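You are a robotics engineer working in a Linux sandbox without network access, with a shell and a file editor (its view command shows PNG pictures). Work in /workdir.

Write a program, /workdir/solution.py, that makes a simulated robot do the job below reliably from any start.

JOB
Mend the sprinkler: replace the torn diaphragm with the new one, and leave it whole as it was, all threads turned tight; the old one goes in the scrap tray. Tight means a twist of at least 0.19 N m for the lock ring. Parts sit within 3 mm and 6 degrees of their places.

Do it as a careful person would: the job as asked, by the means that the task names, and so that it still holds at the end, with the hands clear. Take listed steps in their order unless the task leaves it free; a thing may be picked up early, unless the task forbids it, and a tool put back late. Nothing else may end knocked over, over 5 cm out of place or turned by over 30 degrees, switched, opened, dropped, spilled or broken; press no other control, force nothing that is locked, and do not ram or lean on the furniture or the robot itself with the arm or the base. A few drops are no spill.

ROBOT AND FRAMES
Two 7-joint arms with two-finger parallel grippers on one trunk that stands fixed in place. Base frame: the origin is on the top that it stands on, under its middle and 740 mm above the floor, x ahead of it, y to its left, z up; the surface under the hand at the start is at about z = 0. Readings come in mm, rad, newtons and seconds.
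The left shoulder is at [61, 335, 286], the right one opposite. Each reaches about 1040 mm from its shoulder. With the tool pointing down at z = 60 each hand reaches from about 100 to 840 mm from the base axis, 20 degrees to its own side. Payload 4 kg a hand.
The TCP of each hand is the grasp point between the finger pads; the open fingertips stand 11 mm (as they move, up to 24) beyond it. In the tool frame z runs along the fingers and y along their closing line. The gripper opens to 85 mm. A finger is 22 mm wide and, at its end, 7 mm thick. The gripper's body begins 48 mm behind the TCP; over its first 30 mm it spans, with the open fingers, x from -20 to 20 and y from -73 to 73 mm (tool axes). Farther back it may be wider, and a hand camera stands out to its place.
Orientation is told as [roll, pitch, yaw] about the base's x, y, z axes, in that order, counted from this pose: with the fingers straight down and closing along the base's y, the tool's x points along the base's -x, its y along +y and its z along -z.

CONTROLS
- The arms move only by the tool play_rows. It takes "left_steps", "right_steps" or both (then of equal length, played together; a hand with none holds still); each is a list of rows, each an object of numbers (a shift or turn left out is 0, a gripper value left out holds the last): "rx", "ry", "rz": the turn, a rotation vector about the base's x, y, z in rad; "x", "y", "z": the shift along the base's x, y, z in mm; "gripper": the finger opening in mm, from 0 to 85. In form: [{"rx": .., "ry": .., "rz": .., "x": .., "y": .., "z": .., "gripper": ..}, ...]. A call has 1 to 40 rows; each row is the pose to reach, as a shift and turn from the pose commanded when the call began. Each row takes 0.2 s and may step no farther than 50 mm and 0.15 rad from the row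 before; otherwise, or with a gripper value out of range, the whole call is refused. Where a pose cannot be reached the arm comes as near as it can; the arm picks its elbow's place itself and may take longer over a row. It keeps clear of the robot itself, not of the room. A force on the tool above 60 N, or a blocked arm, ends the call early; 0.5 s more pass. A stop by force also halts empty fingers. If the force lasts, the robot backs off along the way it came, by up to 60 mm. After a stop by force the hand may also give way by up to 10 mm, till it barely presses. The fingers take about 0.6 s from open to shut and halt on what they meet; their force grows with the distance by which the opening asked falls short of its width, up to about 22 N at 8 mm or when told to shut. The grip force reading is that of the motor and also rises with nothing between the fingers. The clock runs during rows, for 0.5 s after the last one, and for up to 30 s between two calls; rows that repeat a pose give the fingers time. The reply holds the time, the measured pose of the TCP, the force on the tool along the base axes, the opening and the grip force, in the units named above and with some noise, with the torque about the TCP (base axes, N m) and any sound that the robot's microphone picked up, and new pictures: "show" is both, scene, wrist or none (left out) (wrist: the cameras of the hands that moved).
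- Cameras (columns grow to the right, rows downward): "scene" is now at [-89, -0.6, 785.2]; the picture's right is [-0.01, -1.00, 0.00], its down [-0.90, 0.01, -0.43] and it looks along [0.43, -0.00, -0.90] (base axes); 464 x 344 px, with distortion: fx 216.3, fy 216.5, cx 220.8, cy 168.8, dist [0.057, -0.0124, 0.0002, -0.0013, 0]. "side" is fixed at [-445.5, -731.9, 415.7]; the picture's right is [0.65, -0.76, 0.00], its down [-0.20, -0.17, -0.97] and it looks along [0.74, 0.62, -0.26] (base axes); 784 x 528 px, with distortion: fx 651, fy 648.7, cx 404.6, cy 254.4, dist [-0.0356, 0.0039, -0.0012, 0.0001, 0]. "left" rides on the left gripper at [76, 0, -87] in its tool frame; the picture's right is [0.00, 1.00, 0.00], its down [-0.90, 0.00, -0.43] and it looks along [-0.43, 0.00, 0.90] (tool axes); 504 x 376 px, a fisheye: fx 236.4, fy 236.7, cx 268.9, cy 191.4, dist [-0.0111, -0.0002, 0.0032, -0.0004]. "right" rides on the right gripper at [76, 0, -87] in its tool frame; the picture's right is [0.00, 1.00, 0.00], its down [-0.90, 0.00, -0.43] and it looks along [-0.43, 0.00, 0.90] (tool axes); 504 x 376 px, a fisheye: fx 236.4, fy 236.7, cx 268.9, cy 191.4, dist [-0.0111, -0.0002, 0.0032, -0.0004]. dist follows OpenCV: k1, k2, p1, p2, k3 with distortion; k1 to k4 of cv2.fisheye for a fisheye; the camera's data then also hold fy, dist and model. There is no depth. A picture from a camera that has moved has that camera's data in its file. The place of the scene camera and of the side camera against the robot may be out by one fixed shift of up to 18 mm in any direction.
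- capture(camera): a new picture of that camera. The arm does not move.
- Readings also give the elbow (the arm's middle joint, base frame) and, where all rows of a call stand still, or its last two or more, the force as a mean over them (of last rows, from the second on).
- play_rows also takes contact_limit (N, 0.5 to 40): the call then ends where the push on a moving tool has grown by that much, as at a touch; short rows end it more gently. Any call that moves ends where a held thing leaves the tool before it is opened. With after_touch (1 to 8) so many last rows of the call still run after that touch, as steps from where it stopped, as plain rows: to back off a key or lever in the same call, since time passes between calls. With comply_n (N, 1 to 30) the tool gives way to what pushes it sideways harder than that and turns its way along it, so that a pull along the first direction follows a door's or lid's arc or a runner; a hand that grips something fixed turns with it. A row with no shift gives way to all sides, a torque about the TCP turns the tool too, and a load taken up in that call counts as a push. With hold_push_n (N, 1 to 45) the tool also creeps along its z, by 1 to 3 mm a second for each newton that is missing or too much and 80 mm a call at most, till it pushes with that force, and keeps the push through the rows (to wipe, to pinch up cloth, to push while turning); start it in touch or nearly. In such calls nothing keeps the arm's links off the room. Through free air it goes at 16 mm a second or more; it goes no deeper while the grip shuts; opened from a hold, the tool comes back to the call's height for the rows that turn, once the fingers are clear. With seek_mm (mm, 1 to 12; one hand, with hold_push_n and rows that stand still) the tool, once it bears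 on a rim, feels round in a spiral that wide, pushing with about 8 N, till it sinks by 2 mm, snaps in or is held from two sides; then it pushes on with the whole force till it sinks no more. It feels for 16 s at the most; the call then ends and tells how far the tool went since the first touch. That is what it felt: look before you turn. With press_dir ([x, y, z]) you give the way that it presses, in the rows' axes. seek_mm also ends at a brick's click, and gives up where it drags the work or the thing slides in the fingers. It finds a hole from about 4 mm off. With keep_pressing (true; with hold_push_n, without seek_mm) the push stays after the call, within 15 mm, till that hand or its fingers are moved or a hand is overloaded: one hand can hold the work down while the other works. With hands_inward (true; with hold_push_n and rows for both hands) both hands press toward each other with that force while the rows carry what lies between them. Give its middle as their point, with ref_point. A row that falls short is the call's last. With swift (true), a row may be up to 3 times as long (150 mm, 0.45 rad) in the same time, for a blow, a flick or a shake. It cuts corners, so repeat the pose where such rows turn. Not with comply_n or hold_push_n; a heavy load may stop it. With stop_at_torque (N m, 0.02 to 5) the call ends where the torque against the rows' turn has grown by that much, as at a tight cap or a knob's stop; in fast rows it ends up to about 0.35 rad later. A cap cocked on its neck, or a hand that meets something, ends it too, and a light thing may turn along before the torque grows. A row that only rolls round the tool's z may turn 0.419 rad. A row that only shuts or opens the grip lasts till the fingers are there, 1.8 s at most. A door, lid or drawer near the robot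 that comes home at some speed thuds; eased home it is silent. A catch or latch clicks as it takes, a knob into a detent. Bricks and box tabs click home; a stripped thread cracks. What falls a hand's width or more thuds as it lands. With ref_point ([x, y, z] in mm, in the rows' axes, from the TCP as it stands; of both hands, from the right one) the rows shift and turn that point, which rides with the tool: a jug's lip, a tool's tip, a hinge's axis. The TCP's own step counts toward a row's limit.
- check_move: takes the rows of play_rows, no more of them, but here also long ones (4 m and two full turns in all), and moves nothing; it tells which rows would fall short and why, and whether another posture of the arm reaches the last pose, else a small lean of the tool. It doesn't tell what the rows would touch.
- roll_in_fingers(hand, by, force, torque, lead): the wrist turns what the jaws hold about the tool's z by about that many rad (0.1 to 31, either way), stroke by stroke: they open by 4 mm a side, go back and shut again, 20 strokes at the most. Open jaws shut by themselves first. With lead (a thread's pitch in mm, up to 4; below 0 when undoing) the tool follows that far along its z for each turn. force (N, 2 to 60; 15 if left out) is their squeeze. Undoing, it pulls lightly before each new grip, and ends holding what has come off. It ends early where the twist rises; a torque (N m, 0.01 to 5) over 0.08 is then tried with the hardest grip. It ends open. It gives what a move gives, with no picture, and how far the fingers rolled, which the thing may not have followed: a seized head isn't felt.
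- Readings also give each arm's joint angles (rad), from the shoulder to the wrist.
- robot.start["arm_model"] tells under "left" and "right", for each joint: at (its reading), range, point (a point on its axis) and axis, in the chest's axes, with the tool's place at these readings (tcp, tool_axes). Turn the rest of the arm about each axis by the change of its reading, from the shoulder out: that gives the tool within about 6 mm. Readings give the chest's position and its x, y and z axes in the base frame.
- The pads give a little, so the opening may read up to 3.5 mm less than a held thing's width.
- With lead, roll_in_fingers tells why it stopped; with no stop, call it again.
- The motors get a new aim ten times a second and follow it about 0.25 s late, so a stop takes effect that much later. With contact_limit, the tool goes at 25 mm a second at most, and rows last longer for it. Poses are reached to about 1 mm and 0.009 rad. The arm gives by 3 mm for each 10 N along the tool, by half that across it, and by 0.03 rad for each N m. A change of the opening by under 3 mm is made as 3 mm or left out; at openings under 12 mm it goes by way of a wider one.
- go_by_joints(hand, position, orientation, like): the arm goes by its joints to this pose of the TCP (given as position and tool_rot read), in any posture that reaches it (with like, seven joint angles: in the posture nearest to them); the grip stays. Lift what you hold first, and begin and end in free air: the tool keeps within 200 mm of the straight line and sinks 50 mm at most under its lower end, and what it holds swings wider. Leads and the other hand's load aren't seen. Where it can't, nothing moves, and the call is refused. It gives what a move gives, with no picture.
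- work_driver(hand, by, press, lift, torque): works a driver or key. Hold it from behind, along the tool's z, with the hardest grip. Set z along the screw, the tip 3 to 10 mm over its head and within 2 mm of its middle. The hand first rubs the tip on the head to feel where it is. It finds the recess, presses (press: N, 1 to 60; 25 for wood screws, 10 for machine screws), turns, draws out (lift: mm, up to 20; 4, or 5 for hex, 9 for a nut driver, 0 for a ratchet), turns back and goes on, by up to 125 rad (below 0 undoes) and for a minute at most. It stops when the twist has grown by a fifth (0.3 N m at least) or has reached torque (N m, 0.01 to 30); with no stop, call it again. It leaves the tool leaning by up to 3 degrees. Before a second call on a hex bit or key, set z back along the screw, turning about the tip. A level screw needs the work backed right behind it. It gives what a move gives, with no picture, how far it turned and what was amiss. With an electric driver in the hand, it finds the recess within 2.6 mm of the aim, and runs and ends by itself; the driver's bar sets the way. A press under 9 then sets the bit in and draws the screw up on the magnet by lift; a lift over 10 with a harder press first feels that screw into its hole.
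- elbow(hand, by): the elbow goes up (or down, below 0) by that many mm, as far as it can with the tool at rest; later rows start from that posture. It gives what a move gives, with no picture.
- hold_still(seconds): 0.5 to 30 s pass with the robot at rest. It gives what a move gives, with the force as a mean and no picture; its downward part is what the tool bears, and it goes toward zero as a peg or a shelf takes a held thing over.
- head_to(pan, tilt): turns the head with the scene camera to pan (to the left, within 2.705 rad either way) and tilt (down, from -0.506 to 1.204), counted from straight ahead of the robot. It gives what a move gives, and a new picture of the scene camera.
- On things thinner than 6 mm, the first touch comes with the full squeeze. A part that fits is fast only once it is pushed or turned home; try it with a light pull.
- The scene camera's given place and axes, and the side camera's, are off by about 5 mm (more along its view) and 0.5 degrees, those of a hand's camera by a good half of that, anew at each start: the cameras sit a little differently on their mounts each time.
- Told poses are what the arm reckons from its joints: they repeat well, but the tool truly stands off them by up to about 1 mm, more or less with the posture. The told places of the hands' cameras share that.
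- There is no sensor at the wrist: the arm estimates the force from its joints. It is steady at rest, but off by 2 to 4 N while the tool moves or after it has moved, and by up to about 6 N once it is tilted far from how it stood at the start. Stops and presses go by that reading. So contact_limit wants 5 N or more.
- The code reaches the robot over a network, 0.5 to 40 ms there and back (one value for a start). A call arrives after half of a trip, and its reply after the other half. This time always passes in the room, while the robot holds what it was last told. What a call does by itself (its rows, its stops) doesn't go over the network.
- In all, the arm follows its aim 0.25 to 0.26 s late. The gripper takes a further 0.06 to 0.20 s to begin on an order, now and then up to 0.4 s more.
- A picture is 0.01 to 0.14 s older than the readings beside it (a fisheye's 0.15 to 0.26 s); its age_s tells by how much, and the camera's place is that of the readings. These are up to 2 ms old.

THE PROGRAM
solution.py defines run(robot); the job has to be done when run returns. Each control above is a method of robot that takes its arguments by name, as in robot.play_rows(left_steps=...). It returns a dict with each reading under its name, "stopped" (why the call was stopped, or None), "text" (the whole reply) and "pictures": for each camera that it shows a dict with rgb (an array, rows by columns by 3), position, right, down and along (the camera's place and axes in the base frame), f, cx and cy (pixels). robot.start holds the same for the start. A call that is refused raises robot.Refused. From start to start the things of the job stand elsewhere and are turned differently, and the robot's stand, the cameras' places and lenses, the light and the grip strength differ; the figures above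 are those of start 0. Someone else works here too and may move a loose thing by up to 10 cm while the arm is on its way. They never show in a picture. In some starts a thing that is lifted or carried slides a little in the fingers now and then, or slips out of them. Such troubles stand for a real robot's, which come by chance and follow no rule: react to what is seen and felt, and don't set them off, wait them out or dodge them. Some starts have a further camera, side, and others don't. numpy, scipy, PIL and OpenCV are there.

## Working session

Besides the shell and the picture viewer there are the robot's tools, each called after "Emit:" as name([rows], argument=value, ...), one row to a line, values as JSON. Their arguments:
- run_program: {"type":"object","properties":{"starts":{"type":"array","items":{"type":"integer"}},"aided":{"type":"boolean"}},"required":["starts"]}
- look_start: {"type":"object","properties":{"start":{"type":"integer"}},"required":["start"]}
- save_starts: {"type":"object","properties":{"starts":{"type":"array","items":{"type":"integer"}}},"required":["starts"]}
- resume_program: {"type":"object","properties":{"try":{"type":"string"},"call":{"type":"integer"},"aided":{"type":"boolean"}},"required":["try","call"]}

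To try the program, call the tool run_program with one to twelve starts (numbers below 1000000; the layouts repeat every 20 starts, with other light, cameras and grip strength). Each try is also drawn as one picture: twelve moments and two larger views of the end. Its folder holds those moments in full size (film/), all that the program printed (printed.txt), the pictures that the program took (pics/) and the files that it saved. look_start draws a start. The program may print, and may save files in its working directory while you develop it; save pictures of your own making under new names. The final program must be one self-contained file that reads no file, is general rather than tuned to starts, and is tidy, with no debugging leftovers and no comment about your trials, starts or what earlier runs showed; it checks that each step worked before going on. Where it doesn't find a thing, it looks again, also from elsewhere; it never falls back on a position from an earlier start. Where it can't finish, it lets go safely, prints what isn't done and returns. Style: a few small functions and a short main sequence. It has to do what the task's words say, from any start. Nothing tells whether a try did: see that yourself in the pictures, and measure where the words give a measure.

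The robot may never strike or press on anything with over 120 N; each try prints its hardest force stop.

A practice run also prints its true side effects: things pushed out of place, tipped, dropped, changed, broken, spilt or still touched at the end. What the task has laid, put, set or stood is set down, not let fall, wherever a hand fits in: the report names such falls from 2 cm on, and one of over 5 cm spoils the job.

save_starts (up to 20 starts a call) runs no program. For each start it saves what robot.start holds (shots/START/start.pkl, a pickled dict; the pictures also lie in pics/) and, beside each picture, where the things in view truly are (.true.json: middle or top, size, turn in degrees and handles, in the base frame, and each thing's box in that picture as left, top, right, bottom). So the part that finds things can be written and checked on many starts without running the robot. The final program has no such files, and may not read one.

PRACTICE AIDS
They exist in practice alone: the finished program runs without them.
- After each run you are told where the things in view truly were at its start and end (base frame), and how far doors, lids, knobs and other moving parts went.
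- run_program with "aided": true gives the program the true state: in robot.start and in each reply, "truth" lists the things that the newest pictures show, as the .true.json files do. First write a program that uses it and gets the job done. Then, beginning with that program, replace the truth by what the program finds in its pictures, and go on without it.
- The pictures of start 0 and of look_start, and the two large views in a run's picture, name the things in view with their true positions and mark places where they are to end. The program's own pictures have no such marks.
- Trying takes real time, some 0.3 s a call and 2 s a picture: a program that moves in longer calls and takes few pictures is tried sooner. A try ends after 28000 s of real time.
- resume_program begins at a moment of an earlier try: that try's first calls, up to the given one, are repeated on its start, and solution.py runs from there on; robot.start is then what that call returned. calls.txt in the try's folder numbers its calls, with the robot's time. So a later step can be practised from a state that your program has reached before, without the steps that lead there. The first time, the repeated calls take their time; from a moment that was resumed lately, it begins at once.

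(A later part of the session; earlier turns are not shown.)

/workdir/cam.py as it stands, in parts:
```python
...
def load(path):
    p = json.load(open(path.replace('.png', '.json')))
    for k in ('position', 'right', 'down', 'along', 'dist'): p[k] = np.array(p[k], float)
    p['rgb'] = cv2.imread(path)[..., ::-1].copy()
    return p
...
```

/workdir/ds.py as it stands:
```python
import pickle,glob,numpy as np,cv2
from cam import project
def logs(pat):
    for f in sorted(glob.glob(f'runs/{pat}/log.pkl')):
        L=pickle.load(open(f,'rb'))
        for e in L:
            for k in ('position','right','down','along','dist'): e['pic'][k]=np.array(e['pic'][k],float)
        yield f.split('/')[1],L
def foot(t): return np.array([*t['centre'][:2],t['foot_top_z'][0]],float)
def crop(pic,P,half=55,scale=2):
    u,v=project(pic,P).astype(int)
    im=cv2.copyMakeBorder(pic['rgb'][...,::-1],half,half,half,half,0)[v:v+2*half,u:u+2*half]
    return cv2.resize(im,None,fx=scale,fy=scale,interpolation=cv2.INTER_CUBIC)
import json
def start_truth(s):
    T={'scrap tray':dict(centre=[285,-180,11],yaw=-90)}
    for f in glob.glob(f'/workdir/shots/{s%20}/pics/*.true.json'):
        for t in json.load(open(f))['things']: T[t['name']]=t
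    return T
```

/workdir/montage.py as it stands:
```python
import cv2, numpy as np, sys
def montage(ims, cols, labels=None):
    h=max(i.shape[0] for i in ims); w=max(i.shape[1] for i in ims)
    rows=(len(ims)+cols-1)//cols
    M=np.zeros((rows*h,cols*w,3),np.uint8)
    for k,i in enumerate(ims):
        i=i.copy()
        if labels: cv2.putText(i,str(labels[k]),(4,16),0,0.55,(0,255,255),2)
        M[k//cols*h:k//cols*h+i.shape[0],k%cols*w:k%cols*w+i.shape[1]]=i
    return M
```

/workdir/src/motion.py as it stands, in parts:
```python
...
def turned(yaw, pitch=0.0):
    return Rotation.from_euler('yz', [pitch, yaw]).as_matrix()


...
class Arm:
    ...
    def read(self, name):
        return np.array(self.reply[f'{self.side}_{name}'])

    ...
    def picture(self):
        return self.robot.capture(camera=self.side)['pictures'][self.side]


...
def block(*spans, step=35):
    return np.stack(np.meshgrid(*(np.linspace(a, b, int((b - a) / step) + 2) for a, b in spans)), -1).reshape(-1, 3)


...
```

View /workdir/v/m2.png

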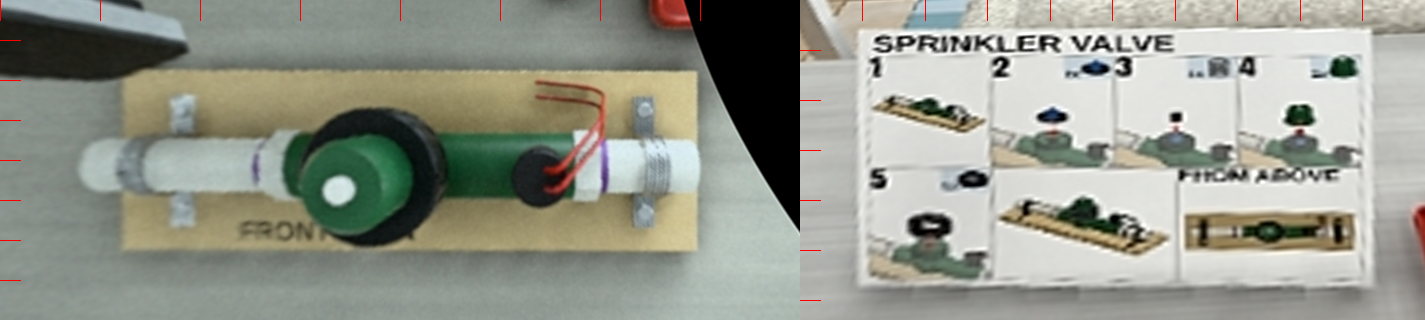

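```bash
cd /workdir; cat > src/vision.py <<'E'
GREY, BLACK, WHITE, GREEN = (150, 150, 145), (25, 25, 30), (220, 220, 215), (35, 95, 55)
CONTRASTS = np.float32([[0.33, 0.8, -0.3], [0.33, -0.8, -0.3], [0.33, 0.0, 0.6]])


def drum(radius, low, high):
    angles = np.linspace(0, 2 * np.pi, 36, endpoint=False)
    return np.vstack([np.c_[radius * np.cos(angles), radius * np.sin(angles), np.full(36, z)] for z in (low, high)])


def pipe(radius, start, end):
    return drum(radius, start, end)[:, ::-1] + [0, 0, 33]


def panel(left, right, low, high):
    return np.array([(s, 0.577 * z - 97, z) for s in (left, right) for z in (low, high)])


RING = [(drum(30, 0, 20), BLACK), (drum(19, 20, 20), (60, 60, 55))]
BONNET = [(drum(22, 0, 4), GREEN), (drum(18, 4, 30), GREEN), (drum(5, 37, 37), WHITE)]
SPRING = [(drum(7, 0, 16), (120, 120, 120)), (drum(7, 16, 16), (175, 175, 175)), (drum(4, 16, 16), (70, 70, 70))]
NEW = [(drum(22, 0, 3), BLACK), (drum(6, 3, 15), (35, 100, 185)), (drum(4, 15, 22), (35, 100, 185))]
TORN = [(drum(22, 0, 3), (115, 110, 100)), (drum(6, 3, 15), (165, 130, 60)), (drum(4, 15, 22), (165, 130, 60))]
CAP = [(drum(30, 50, 70), BLACK), (drum(18, 70, 91), GREEN), (drum(5, 98, 98), WHITE)]
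VALVE = [(block((-160, 160), (-50, 50), (0, 12), step=999), (185, 160, 110)), (pipe(14, -155, 152), WHITE),
         (pipe(16, -58, 88), GREEN), (drum(14, 45, 78) + [70, 0, 0], BLACK)] + CAP
TRAY = [(block((-65, 65), (-50, 50), (0, 22), step=999), (185, 55, 45))]
LEAFLET = [(panel(-210, 210, 0, 265), (205, 205, 200)), (panel(-195, 46, 238, 257), (110, 110, 110)),
           (panel(-190, -110, 168, 192), (110, 110, 80)), (panel(-95, 195, 128, 158), (155, 170, 155)),
           (panel(-185, -110, 15, 80), (130, 145, 130)), (panel(-85, 35, 52, 84), (115, 115, 85)),
           (panel(50, 178, 108, 124), (120, 120, 120)), (panel(54, 192, 40, 82), (115, 100, 65))]


def project(picture, points):
    x, y, z = ((points - picture['position']) @ np.array(picture[axis]) for axis in ('right', 'down', 'along'))
    k = picture['dist']
    if picture['model'] == 'fisheye':
        radius = np.hypot(x, y) + 1e-9
        angle = np.arctan2(radius, z)
        scale = angle * np.polyval([*k[::-1], 1], angle ** 2) / radius
    else:
        z = np.maximum(z, 1)
        scale = np.polyval([k[4], k[1], k[0], 1], np.minimum((x * x + y * y) / z ** 2, 3)) / z
    return np.float32(picture['cx'] + picture['f'] * x * scale), np.float32(picture['cy'] + picture['fy'] * y * scale)


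def from_above(picture, centre, cells, grain):
    steps = np.arange(-cells, cells + 1) * grain
    u, v = project(picture, np.stack(np.meshgrid(steps, steps, 0), -1)[:, :, 0] + centre)
    return np.float32(cv2.remap(picture['rgb'], u, v, cv2.INTER_LINEAR, borderMode=cv2.BORDER_REPLICATE))


def edges(image):
    image = image @ CONTRASTS
    return cv2.GaussianBlur(image, (0, 0), 1.2) - cv2.GaussianBlur(image, (0, 0), 4)


def match(picture, solids, at, axes, span, grain, ground=GREY):
    eye = np.array(picture['position'])
    solids = [(points @ axes.T + at, colour) for points, colour in solids]
    level = np.vstack([points for points, _ in solids])[:, 2].mean()
    outlines = [(eye + (points - eye) * (level - eye[2]) / (points[:, 2:] - eye[2]) - at)[:, :2] / grain
                for points, _ in solids]
    half, reach = int(np.abs(np.vstack(outlines)).max()) + 7, int(span / grain) + 2
    canvas = np.full((8 * half + 4, 8 * half + 4, 4), (*ground, 0), np.uint8)
    for outline, (_, colour) in zip(outlines, solids):
        cv2.fillConvexPoly(canvas, cv2.convexHull(np.int32((outline + half) * 64 + 24.5)), (*colour, 255), shift=4)
    canvas = np.float32(cv2.resize(canvas, (2 * half + 1,) * 2, interpolation=cv2.INTER_AREA))
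    mask = cv2.dilate(canvas[..., 3], np.ones((7, 7))) / 255
    template = edges(canvas[..., :3])
    strength = np.sum(template ** 2 * mask[..., None])
    view = edges(from_above(picture, np.r_[at[:2], level], half + reach, grain))
    overlap = cv2.matchTemplate(view, template * mask[..., None], cv2.TM_CCORR)
    energy = cv2.matchTemplate((view ** 2).sum(2), mask, cv2.TM_CCORR)
    scores = (overlap / np.sqrt(strength * (energy + 0.1 * strength)))[1:-1, 1:-1]
    _, score, _, (i, j) = cv2.minMaxLoc(scores)
    shift = [np.clip((c - a) / (2 * (2 * b - a - c) + 1e-9), -1, 1)
             for a, b, c in (overlap[j + 1, i:i + 3], overlap[j:j + 3, i + 1])]
    return score, at + np.r_[(np.array([i, j]) + 1 + shift - reach) * grain, 0]
E
cat > t5.py <<'E'
from ds import *
import time
exec(open('src/motion.py').read()); exec(open('src/vision.py').read())
np.set_printoptions(precision=2,suppress=True,linewidth=170)
S={'lock ring':RING,'valve bonnet':BONNET,'valve spring':SPRING,'diaphragm':NEW,'torn diaphragm':TORN}
I=np.eye(3)
def fit(pic,sol,at,ground=GREY):
    s,p=match(pic,sol,at,I,6,0.7,ground); return match(pic,sol,p,I,2,0.7,ground)
for name,L in logs('01[78]*'):
    cal=[e for e in L if e['tag']=='cal']
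    if not cal: continue
    v=foot(cal[0]['truth']['lock ring'])*[1,1,0]
    A=[];b=[];sc=[]
    for e in cal:
        s,p=fit(e['pic'],CAP,v,(150,140,100)); sc.append(s)
        A.append(np.c_[np.eye(2),turned(e['rot'][2])[:2,:2]]); b.append((p-v)[:2])
    A=np.vstack(A);b=np.concatenate(b);x=np.linalg.lstsq(A,b,rcond=None)[0]
    out=''
    for e in L:
        if e['tag'] in('look','left') and e['side']==cal[0]['side'] and e['part'] in e['truth'] and not e['pose'][4]:
            f=foot(e['truth'][e['part']])
            if f[2]>2: continue
            s,p=fit(e['pic'],S[e['part']],f)
            d=turned(e['rot'][2])[:2,:2].T@(p-f)[:2]-x[2:]
            out+=' %s %.2f(%.1f,%.1f)'%(e['part'].split()[-1][:3],s,*d)
    print(name[4:],'valve',x[:2],'cam',x[2:],'res %.2f'%np.abs(A@x-b).max(),'%.2f'%min(sc),out)
E
time python3 t5.py
```

```text
start12 valve [1.12 0.15] cam [4.02 1.78] res 0.86 0.66  rin 0.67(0.5,1.9) bon 0.75(0.6,-1.1) spr 0.50(-3.4,1.0) dia 0.80(-1.3,-0.8) spr 0.61(-1.4,0.1) bon 0.75(-2.0,-0.8) rin 0.67(0.1,-1.5)
start5 valve [-0.59 -1.14] cam [ 2.35 -1.21] res 0.15 0.61  rin 0.48(-0.1,1.5) bon 0.77(1.3,-0.3) spr 0.47(0.2,1.2) dia 0.70(-2.0,1.5) spr 0.58(0.8,0.0) bon 0.70(-1.0,-1.8) rin 0.48(-0.4,2.9)
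start11 valve [-0.6 -0.4] cam [-2.39 -3.63] res 0.30 0.70  rin 0.67(0.4,1.0) bon 0.82(0.9,0.8) spr 0.66(-0.2,0.9) dia 0.73(0.1,-1.1) spr 0.72(-3.2,0.2) bon 0.76(-0.2,-2.1) rin 0.68(-3.1,-0.2)
start13 valve [-0.66  0.31] cam [ 1.34 -3.28] res 0.41 0.64  rin 0.60(2.7,-0.1) bon 0.78(1.4,0.1) spr 0.43(-2.4,-1.5) dia 0.45(8.4,3.1) dia 0.75(1.5,0.5) dia 0.73(-0.8,-0.3) spr 0.44(-3.0,1.0) bon 0.74(-1.1,0.7) rin 0.40(-0.8,0.3)
start16 valve [1.32 0.79] cam [-1.4  0.1] res 0.20 0.59  rin 0.66(-1.5,-1.2)
start17 valve [-0.41 -0.33] cam [-1.17  3.24] res 0.19 0.56  rin 0.40(-0.1,-0.1) bon 0.70(2.2,-0.7) spr 0.73(0.6,0.4) dia 0.71(-0.5,0.2) spr 0.76(-0.2,0.8) bon 0.66(-0.3,-0.8) rin 0.38(-0.4,1.6)
start18 valve [-1.32 -0.59] cam [-3.68 -0.57] res 0.16 0.63  rin 0.53(1.0,-0.2) bon 0.77(0.7,3.0) spr 0.45(-1.8,2.8) dia 0.79(-0.6,-1.2) spr 0.43(-2.0,1.8) bon 0.03(-2.5,-2.7) bon 0.81(1.1,2.5) bon 0.85(0.1,1.7) bon 0.22(-6.4,2.4) rin 0.56(-0.2,1.7)
start2 valve [-1.33 -0.11] cam [-0.14 -3.66] res 0.14 0.55  rin 0.35(-1.8,1.6) bon 0.73(3.1,1.7) spr 0.53(0.7,0.3) dia 0.67(1.2,-2.3) spr 0.64(-0.1,0.7) bon 0.68(1.3,1.2) bon 0.55(1.8,0.6) rin 0.34(-2.3,2.8)
start3 valve [0.48 0.71] cam [-2.16  0.08] res 0.48 0.63  rin 0.77(2.4,0.1) bon 0.80(1.8,-0.2) spr 0.62(-0.7,0.1) dia 0.63(-2.0,1.2) spr 0.62(-5.6,0.6) bon 0.66(-2.1,-0.4) rin 0.29(-4.4,-0.6)
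start6 valve [ 0.36 -0.1 ] cam [-3.86 -1.08] res 0.23 0.69  rin 0.65(-0.8,1.5) bon 0.75(0.4,1.5) spr 0.62(-1.1,0.7) dia 0.79(0.4,-0.5) spr 0.70(-2.6,-1.0) bon 0.76(-0.7,1.9) rin 0.70(-2.1,0.9)
start8 valve [0.17 0.73] cam [0.62 2.54] res 0.30 0.56  rin 0.51(1.5,-0.6) bon 0.66(1.0,-1.5) spr 0.64(-0.5,0.1) dia 0.74(0.3,-2.2) spr 0.54(-4.0,0.8) bon 0.68(-0.2,-0.3) rin 0.48(-0.0,-1.2)
real	0m2.656s
user	0m2.021s
sys	0m0.469s
```

```bash
cd /workdir; cat >> src/vision.py <<'E'


def search(picture, solids, yaws, grain):
    """The best match anywhere within reach, as score, place and yaw."""
    def best(places, yaws, span):
        return max(((*match(picture, solids, at, turned(yaw), span, grain), yaw) for at in places for yaw in yaws),
                   key=lambda found: found[0])
    _, at, yaw = best([np.array([x, y, 0.0]) for x in (100, 340, 580) for y in (-360, -120, 120, 360)], yaws, 125)
    for step in (0.08, 0.02) if len(yaws) > 1 else (0,):
        score, at, yaw = best([at], yaw + step * np.arange(-3, 4), 30)
    return score, at, yaw
E
cat > t6.py <<'E'
from ds import *
from cam import load
import time,sys
exec(open('src/motion.py').read()); exec(open('src/vision.py').read())
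np.set_printoptions(precision=0,suppress=True,linewidth=170)
pics=[(int(n.split('start')[1]),L[0]['pic']) for n,L in logs('01[78]*')]
pics+=[(s,load(f'shots/{s}/pics/000_scene.png')) for s in (1,4,7,9,10,12,14,15,19)]
for s,pic in pics:
    T=start_truth(s); out=''; t0=time.time()
    for n,sol,yaws,g in (('lock ring',VALVE,np.arange(0,6.28,.2618),5),('scrap tray',TRAY,np.arange(0,3.14,.39),4),('leaflet',LEAFLET,np.arange(0,6.28,.2618),7),('diaphragm',NEW,[0],2.5)):
        sc,at,yaw=search(pic,sol,yaws,g)
        per=180 if n=='scrap tray' else 360
        out+=' | %s %.2f %s %d'%(n[:4],sc,at[:2]-T[n]['centre'][:2],(np.degrees(yaw)-T[n]['yaw']+per/2)%per-per/2 if n!='diaphragm' else 0)
    print(s,out,'%.1fs'%(time.time()-t0))
E
python3 t6.py
```

```text
12  | lock 0.74 [ 6. -7.] 0 | scra 0.62 [ 5. -5.] 0 | leaf 0.48 [-140. -561.] 99 | diap 0.72 [ 8. -5.] 0 4.9s
5  | lock 0.76 [-1. 11.] 0 | scra 0.65 [-0. 11.] -1 | leaf 0.47 [-226. -586.] 83 | diap 0.91 [-2. 12.] 0 5.0s
0  | lock 0.80 [ 9. -7.] 0 | scra 0.74 [13. -6.] 0 | leaf 0.43 [ -85. -584.] 104 | diap 0.93 [11. -7.] 0 4.9s
11  | lock 0.75 [13. -7.] 0 | scra 0.63 [11. -7.] -1 | leaf 0.48 [-133. -567.] 76 | diap 0.90 [11. -6.] 0 4.8s
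13  | lock 0.80 [13. 18.] 0 | scra 0.75 [13. 19.] -1 | leaf 0.33 [-195. -472.] 90 | diap 0.88 [15. 20.] 0 5.0s
16  | lock 0.75 [-7. -8.] 0 | scra 0.76 [-4. -7.] 0 | leaf 0.42 [-197. -424.] 89 | diap 0.92 [-6. -9.] 0 4.7s
17  | lock 0.74 [ 7. -2.] 0 | scra 0.70 [ 8. -3.] 0 | leaf 0.56 [-155. -604.] 96 | diap 0.89 [9. 0.] 0 5.2s
18  | lock 0.74 [12. -3.] 0 | scra 0.73 [14. -2.] 0 | leaf 0.40 [-320.  336.] -83 | diap 0.94 [14. -3.] 0 5.3s
2  | lock 0.79 [3. 8.] 0 | scra 0.75 [ 5. 10.] 0 | leaf 0.47 [-149. -489.] 93 | diap 0.91 [ 4. 10.] 0 5.4s
3  | lock 0.74 [-14.   6.] -1 | scra 0.79 [-16.   7.] 0 | leaf 0.56 [-201. -104.] -169 | diap 0.91 [-14.   8.] 0 5.4s
6  | lock 0.73 [-9.  4.] 0 | scra 0.69 [-7.  6.] 0 | leaf 0.51 [-110. -642.] 91 | diap 0.90 [-8.  5.] 0 5.2s
8  | lock 0.76 [ 17. -25.] 1 | scra 0.65 [ 20. -22.] 0 | leaf 0.45 [-230. -546.] 97 | diap 0.87 [ 20. -22.] 0 5.4s
1  | lock 0.76 [22. 12.] 0 | scra 0.76 [23. 12.] 0 | leaf 0.51 [-170. -231.] -177 | diap 0.92 [20. 13.] 0 5.4s
4  | lock 0.75 [0. 4.] -1 | scra 0.69 [3. 3.] 0 | leaf 0.55 [-187. -429.] 84 | diap 0.76 [-1.  4.] 0 5.4s
7  | lock 0.75 [-10.  11.] 0 | scra 0.64 [-9. 13.] 0 | leaf 0.38 [-230. -144.] 170 | diap 0.91 [-9. 12.] 0 5.3s
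9  | lock 0.76 [-12.  -7.] 0 | scra 0.72 [-10.  -5.] 0 | leaf 0.51 [-123. -617.] 99 | diap 0.92 [-11.  -6.] 0 5.4s
10  | lock 0.75 [ 10. -14.] 0 | scra 0.65 [ 11. -11.] 0 | leaf 0.50 [-201. -250.] 174 | diap 0.89 [ 11. -12.] 0 5.1s
12  | lock 0.75 [ 9. -8.] 0 | scra 0.62 [ 8. -7.] 0 | leaf 0.50 [124. 266.] 142 | diap 0.76 [10. -6.] 0 5.0s
14  | lock 0.76 [ -1. -13.] -1 | scra 0.72 [  1. -14.] -1 | leaf 0.48 [-201. -504.] 80 | diap 0.77 [  4. -11.] 0 4.7s
15  | lock 0.76 [1. 4.] 0 | scra 0.70 [4. 6.] 0 | leaf 0.58 [-176. -231.] -178 | diap 0.93 [2. 5.] 0 4.7s
19  | lock 0.75 [-0. -4.] 0 | scra 0.63 [-1. -1.] 0 | leaf 0.57 [-108. -237.] -177 | diap 0.88 [ 1. -2.] 0 4.9s
```

```bash
cd /workdir; cat > t7.py <<'E'
from ds import *
from cam import load
import time,sys
exec(open('src/motion.py').read()); exec(open('src/vision.py').read())
np.set_printoptions(precision=0,suppress=True,linewidth=170)
pics=[(int(n.split('start')[1]),L[0]['pic']) for n,L in logs('01[78]*')]
for s,pic in pics:
    t=start_truth(s)['leaflet']; at=np.array([*t['centre'][:2],0.]); out=''
    for g in (4,6,9):
        sc,p=match(pic,LEAFLET,at,turned(np.radians(t['yaw'])),50,g); out+=' %.2f %s'%(sc,(p-at)[:2])
    print(s,out)
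E
python3 t7.py; python3 - <<'E'
from ds import *
from montage import montage
ims=[L[0]['pic']['rgb'][...,::-1] for n,L in logs('018_start[38]')]+[L[0]['pic']['rgb'][...,::-1] for n,L in logs('018_start17')]
cv2.imwrite('v/m.png',montage(ims,3))
E
```

```text
12  0.41 [10. -5.] 0.52 [10. -5.] 0.58 [ 9. -7.]
5  0.25 [10. 15.] 0.42 [12. 17.] 0.54 [11. 16.]
0  0.38 [15. -2.] 0.52 [13. -4.] 0.56 [14.  3.]
11  0.37 [18. -6.] 0.51 [18. -6.] 0.58 [17. -7.]
13  0.31 [20. 20.] 0.45 [21. 21.] 0.57 [20. 20.]
16  0.46 [-2. -5.] 0.57 [-2. -5.] 0.61 [-3. -5.]
17  0.38 [16.  1.] 0.52 [15.  2.] 0.59 [14.  2.]
18  0.51 [12. -1.] 0.59 [11. -1.] 0.62 [11. -3.]
2  0.43 [ 6. 12.] 0.55 [ 6. 11.] 0.59 [ 7. 11.]
3  0.59 [-21.   7.] 0.61 [-18.   7.] 0.57 [-24.   8.]
6  0.41 [-5.  9.] 0.54 [-6.  8.] 0.58 [-6.  6.]
8  0.36 [ 21. -19.] 0.49 [ 22. -18.] 0.57 [ 22. -21.]
```

View /workdir/v/m.png

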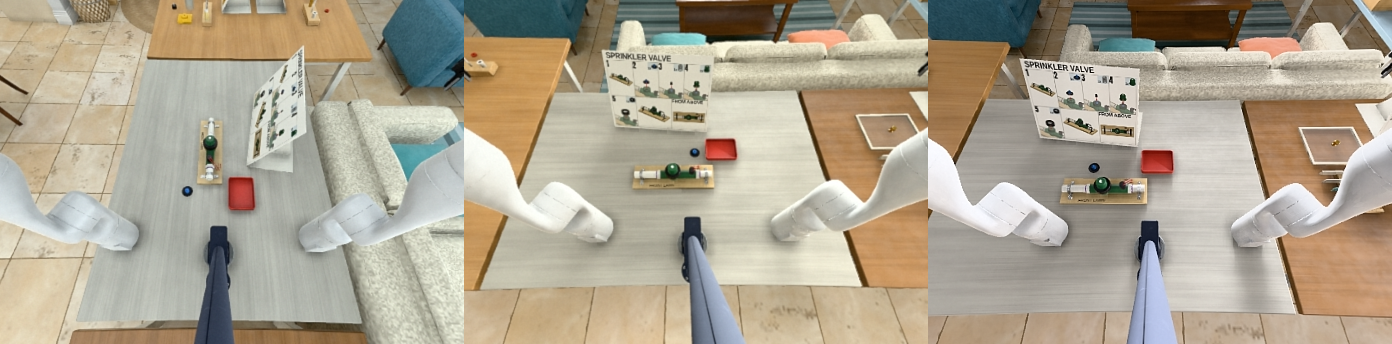

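```bash
cd /workdir; cat > t7.py <<'E'
from ds import *
from cam import load
import time,sys
exec(open('src/motion.py').read()); exec(open('src/vision.py').read())
np.set_printoptions(precision=0,suppress=True,linewidth=170)
LEAFLET += [(panel(*p),(50,60,60)) for p in ((-66,-38,168,186),(132,156,168,188),(-30,-6,216,234),(168,194,214,236),(-128,-104,104,122),(-168,-132,54,80))]
pics=[(int(n.split('start')[1]),L[0]['pic']) for n,L in logs('01[78]*')]
pics+=[(s,load(f'shots/{s}/pics/000_scene.png')) for s in (1,4,7,9,10,12,14,15,19)]
for s,pic in pics:
    T=start_truth(s); t=T['leaflet']; at=np.array([*t['centre'][:2],0.]); out=''
    for g in (7,9,12):
        sc,p,yaw=search(pic,LEAFLET,np.radians(T['lock ring']['yaw'])+np.arange(-.75,.8,.15),g); out+=' | %.2f %s %d'%(sc,(p-at)[:2],np.degrees(yaw)-t['yaw'])
    print(s,out)
E
python3 t7.py
```

```text
12  | 0.68 [ 8. -8.] 0 | 0.67 [ 8. -9.] 0 | 0.60 [  8. -10.] 0
5  | 0.64 [10. 13.] -1 | 0.69 [10. 13.] -1 | 0.68 [ 9. 13.] -1
0  | 0.70 [12. -5.] -1 | 0.71 [12. -5.] -1 | 0.69 [11. -5.] 0
11  | 0.68 [17. -8.] 0 | 0.69 [16. -9.] 0 | 0.66 [16. -9.] 0
13  | 0.70 [20. 17.] -1 | 0.73 [20. 18.] -1 | 0.72 [19. 17.] -1
16  | 0.72 [-3. -7.] 0 | 0.73 [-3. -6.] 0 | 0.69 [-5. -7.] 0
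17  | 0.70 [13. -2.] 0 | 0.72 [13. -2.] 0 | 0.69 [11. -4.] 0
18  | 0.74 [10. -2.] 0 | 0.73 [ 9. -3.] 0 | 0.67 [ 9. -2.] 0
2  | 0.70 [5. 9.] -1 | 0.70 [5. 9.] 0 | 0.66 [4. 9.] 0
3  | 0.17 [-120.  442.] 4 | 0.30 [-248.  323.] -18 | 0.61 [-25.   6.] -1
6  | 0.39 [-370.   89.] -40 | 0.45 [-367.   94.] -40 | 0.43 [-370.   91.] -37
8  | 0.68 [ 20. -21.] 0 | 0.69 [ 20. -21.] 0 | 0.66 [ 20. -22.] 0
1  | 0.63 [32. 13.] -1 | 0.66 [32. 13.] -1 | 0.62 [31. 13.] 0
4  | 0.45 [ 9. -1.] 0 | 0.43 [-485.  314.] -50 | 0.46 [-437.  354.] -60
7  | 0.61 [-7. 11.] -1 | 0.59 [-8. 11.] -1 | 0.54 [-9. 12.] 0
9  | 0.43 [-10.  -9.] 0 | 0.43 [ -6. -10.] -3 | 0.39 [ -6. -12.] -3
10  | 0.58 [ 10. -12.] 0 | 0.59 [ 10. -13.] 0 | 0.55 [ 10. -13.] 0
12  | 0.63 [11. -9.] 0 | 0.62 [11. -9.] 0 | 0.56 [ 11. -10.] 0
14  | 0.56 [  9. -13.] -1 | 0.59 [ 10. -13.] -1 | 0.55 [ 10. -14.] -1
15  | 0.55 [3. 7.] 0 | 0.57 [2. 8.] 0 | 0.55 [2. 9.] 0
19  | 0.61 [ 0. -4.] 0 | 0.60 [-0. -4.] 0 | 0.55 [-1. -4.] 0
```

```bash
cd /workdir; cat > t8.py <<'E'
from ds import *
exec(open('src/motion.py').read()); exec(open('src/vision.py').read())
np.set_printoptions(precision=2,suppress=True,linewidth=170)
S={'lock ring':RING,'valve bonnet':BONNET,'valve spring':SPRING,'diaphragm':NEW}
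I=np.eye(3)
import collections
R=collections.defaultdict(list)
for name,L in logs('01[78]*'):
    T=start_truth(int(name.split('start')[1])); v=np.array(T['lock ring']['centre'][:2])
    for e in L:
        if e['tag']=='hover' and e['part'] in e['truth'] and not e['pose'][4]:
            f=foot(e['truth'][e['part']])
            if f[2]>2: continue
            c=[match(e['pic'],S[e['part']],f+[x,y,0],I,25,1.1) for x in range(-100,101,50) for y in range(-100,101,50)]
            tr=max(s for s,p in c if np.linalg.norm(p-f)<12)
            fs,fp=max(((s,p) for s,p in c if np.linalg.norm(p-f)>25),key=lambda a:a[0])
            R[e['part']].append('%.2f/%.2f'%(tr,fs))
for k,v in R.items(): print(k,' '.join(v))
E
time python3 t8.py
```

```text
diaphragm 0.87/0.30 0.86/0.31 0.84/0.32 0.86/0.32 0.84/0.50 0.87/0.44 0.83/0.58 0.82/0.33 0.88/0.33 0.85/0.42 0.88/0.34 0.85/0.33 0.86/0.34 0.89/0.30 0.84/0.34
valve spring 0.74/0.52 0.83/0.49 0.80/0.45 0.65/0.48 0.80/0.51 0.69/0.53 0.80/0.57 0.74/0.54 0.83/0.54 0.72/0.52
valve bonnet 0.85/0.33 0.84/0.29 0.84/0.34 0.85/0.22 0.78/0.28 0.87/0.26 0.88/0.25 0.87/0.25 0.84/0.30 0.74/0.32 0.85/0.29 0.85/0.29 0.83/0.25
lock ring 0.69/0.22 0.68/0.24 0.69/0.20 0.70/0.19 0.61/0.28 0.72/0.22 0.67/0.29 0.76/0.28 0.70/0.23 0.64/0.22
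real	0m6.085s
user	0m5.714s
sys	0m0.416s
```

```bash
cd /workdir && ls && cat src/motion.py
```

```text
cam.py
ds.py
e1.py
e10.py
e11.py
e12.py
e2.py
e3.py
e4.py
e5.py
e6.py
e7.py
e8.py
e9.py
lib0.py
montage.py
pics
runs
shots
solution.py
src
start0
t1.py
t2.py
t3.py
t4.py
t5.py
t6.py
t7.py
t8.py
v
from dataclasses import dataclass

import cv2
import numpy as np
from scipy.spatial.transform import Rotation

TRAVEL = 165.0
PARK = 400.0
TIP = 24.0
PITCH = 3.0


class Unfinished(Exception):
    pass


def turned(yaw, pitch=0.0):
    return Rotation.from_euler('yz', [pitch, yaw]).as_matrix()


def tool_axes(pose):
    return turned(pose[3], pose[4]) @ np.diag([-1.0, 1.0, -1.0])


def changed(pose, **values):
    pose = np.array(pose, float)
    for name, value in values.items():
        pose[('x', 'y', 'z', 'yaw', 'lean').index(name)] = value
    return pose


class Arm:
    def __init__(self, robot, side):
        self.robot, self.side, self.reply = robot, side, robot.start
        self.model = {k: np.array(v) for k, v in robot.start['arm_model'][side].items() if not isinstance(v, str)}
        self.chest = np.array(robot.start['chest position'])
        self.shoulder = self.model['point'][0][:2]
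        self.pose = np.r_[self.read('position'), self.read('tool_rot')[2], 0.0]

    def read(self, name):
        return np.array(self.reply[f'{self.side}_{name}'])

    def bearing(self, at):
        return np.arctan2(*(at[:2] - self.shoulder)[::-1])

    def reaches(self, at, spare=0):
        return 265 + spare < np.hypot(*(at[:2] - self.shoulder)) < 720 - spare

    def yaws(self, at):
        return self.bearing(at) + np.pi + 0.3 * self.model["axis"][0][2] + np.linspace(-2.4, 2.4, 33)

    def joints(self, pose):
        m, outward = self.model, self.model['axis'][0][2]
        q = np.array([outward * self.bearing(pose), 0.6, -0.4, 1.7, 0.0, 0.85,
                      outward * (pose[3] - self.bearing(pose) - np.pi)])
        free = [0, 1, 3, 4, 5, 6]
        for _ in range(40):
            R, t, axes, points = np.eye(3), self.chest, [], []
            for axis, point, angle in zip(m['axis'], m['point'], q - m['at']):
                axes.append(R @ axis)
                points.append(R @ point + t)
                R = R @ Rotation.from_rotvec(axis * angle).as_matrix()
                t = points[-1] - R @ point
            tcp = R @ m['tcp'] + t
            miss = np.r_[(pose[:3] - tcp) / 300,
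                         Rotation.from_matrix(tool_axes(pose) @ m['tool_axes'] @ R.T).as_rotvec()]
            J = np.c_[np.cross(axes, tcp - points) / 300, axes].T[:, free]
            step = np.linalg.solve(J.T @ J + 1e-4 * np.eye(6), J.T @ miss)
            q[free] += step * min(1, 0.4 / (np.abs(step).max() + 1e-9))
        return q

    def settle(self, pose):
        self.reply = self.robot.go_by_joints(hand=self.side, position=pose[:3].tolist(),
                                             orientation=[0.0, float(pose[4]), float(np.angle(np.exp(1j * pose[3])))],
                                             like=self.joints(pose).tolist())
        self.pose = np.array(pose, float)
        note(self, 'settle')

    def play(self, rows, **options):
        self.reply = self.robot.play_rows(**{f'{self.side}_steps': rows}, **options)
        note(self, 'play')
        return self.reply['stopped']

    def move(self, pose, step=45.0, turn=0.14, **options):
        change = pose - self.pose
        if abs(change[3]) > 3:
            return self.move(self.pose + change / 2, step, turn, **options) or self.move(pose, step, turn, **options)
        count = int(max(np.linalg.norm(change[:3]) / step, np.linalg.norm(change[3:]) / turn)) + 1
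        rows = []
        for part in np.arange(1, count + 1) / count:
            twist = Rotation.from_matrix(tool_axes(self.pose + part * change) @ tool_axes(self.pose).T).as_rotvec()
            rows.append(dict(zip(('x', 'y', 'z', 'rx', 'ry', 'rz'), np.r_[part * change[:3], twist].tolist())))
        stopped = self.play(rows, **options)
        if stopped:
            yaw = self.pose[3] + change[3] / 2
            yaw += np.angle(np.exp(1j * (self.read('tool_rot')[2] - yaw)))
            pose = np.where(np.abs(change) > 1e-6, np.r_[self.read('position'), yaw, pose[4]], pose)
        self.pose = np.array(pose, float)
        return stopped

    def grip(self, opening):
        self.play([{'gripper': float(opening)}] * 2)
        return float(self.read('width'))

    def picture(self):
        return self.robot.capture(camera=self.side)['pictures'][self.side]


def box(centre, half, yaw=0.0, pitch=0.0):
    return np.array(centre, float), np.array(half, float), turned(yaw, pitch)


def block(*spans, step=35):
    return np.stack(np.meshgrid(*(np.linspace(a, b, int((b - a) / step) + 2) for a, b in spans)), -1).reshape(-1, 3)


def hand_points(opening):
    w = opening / 2
    return np.vstack([block((-11, 11), (-w - 9, w + 9), (-10, TIP), step=20),
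                      block((-16, 16), (-w - 30, w + 30), (-35, -12)),
                      block((-20, 20), (-73, 73), (-95, -45)),
                      block((-38, 38), (-38, 38), (-200, -95)),
                      block((-57, -38), (-18, 18), (-115, -78)),
                      block((60, 98), (-20, 20), (-115, -76)),
                      block((38, 85), (-50, 50), (-172, -125))])


def backed(pose, distance):
    return np.r_[pose[:3] - distance * tool_axes(pose)[:, 2], pose[3:]]


def raised(pose, z):
    return backed(pose, (z - pose[2]) / np.cos(pose[4]))


ROBOT = [box((-13, 0, 103), (87, 25, 13)), box((0, 0, 45), (48, 48, 45)),
         box((-77, 0, 432), (20, 20, 327), pitch=-0.24),
         box((60, 330, 200), (60, 60, 200)), box((60, -330, 200), (60, 60, 200))]


def clearance(poses, opening, boxes):
    hand = hand_points(opening)
    points = np.array([hand @ tool_axes(pose).T + pose[:3] for pose in poses])
    return np.min([np.linalg.norm(np.maximum(np.abs((points - centre) @ axes) - half, 0), axis=-1).min(1)
                   for centre, half, axes in boxes], 0)
```

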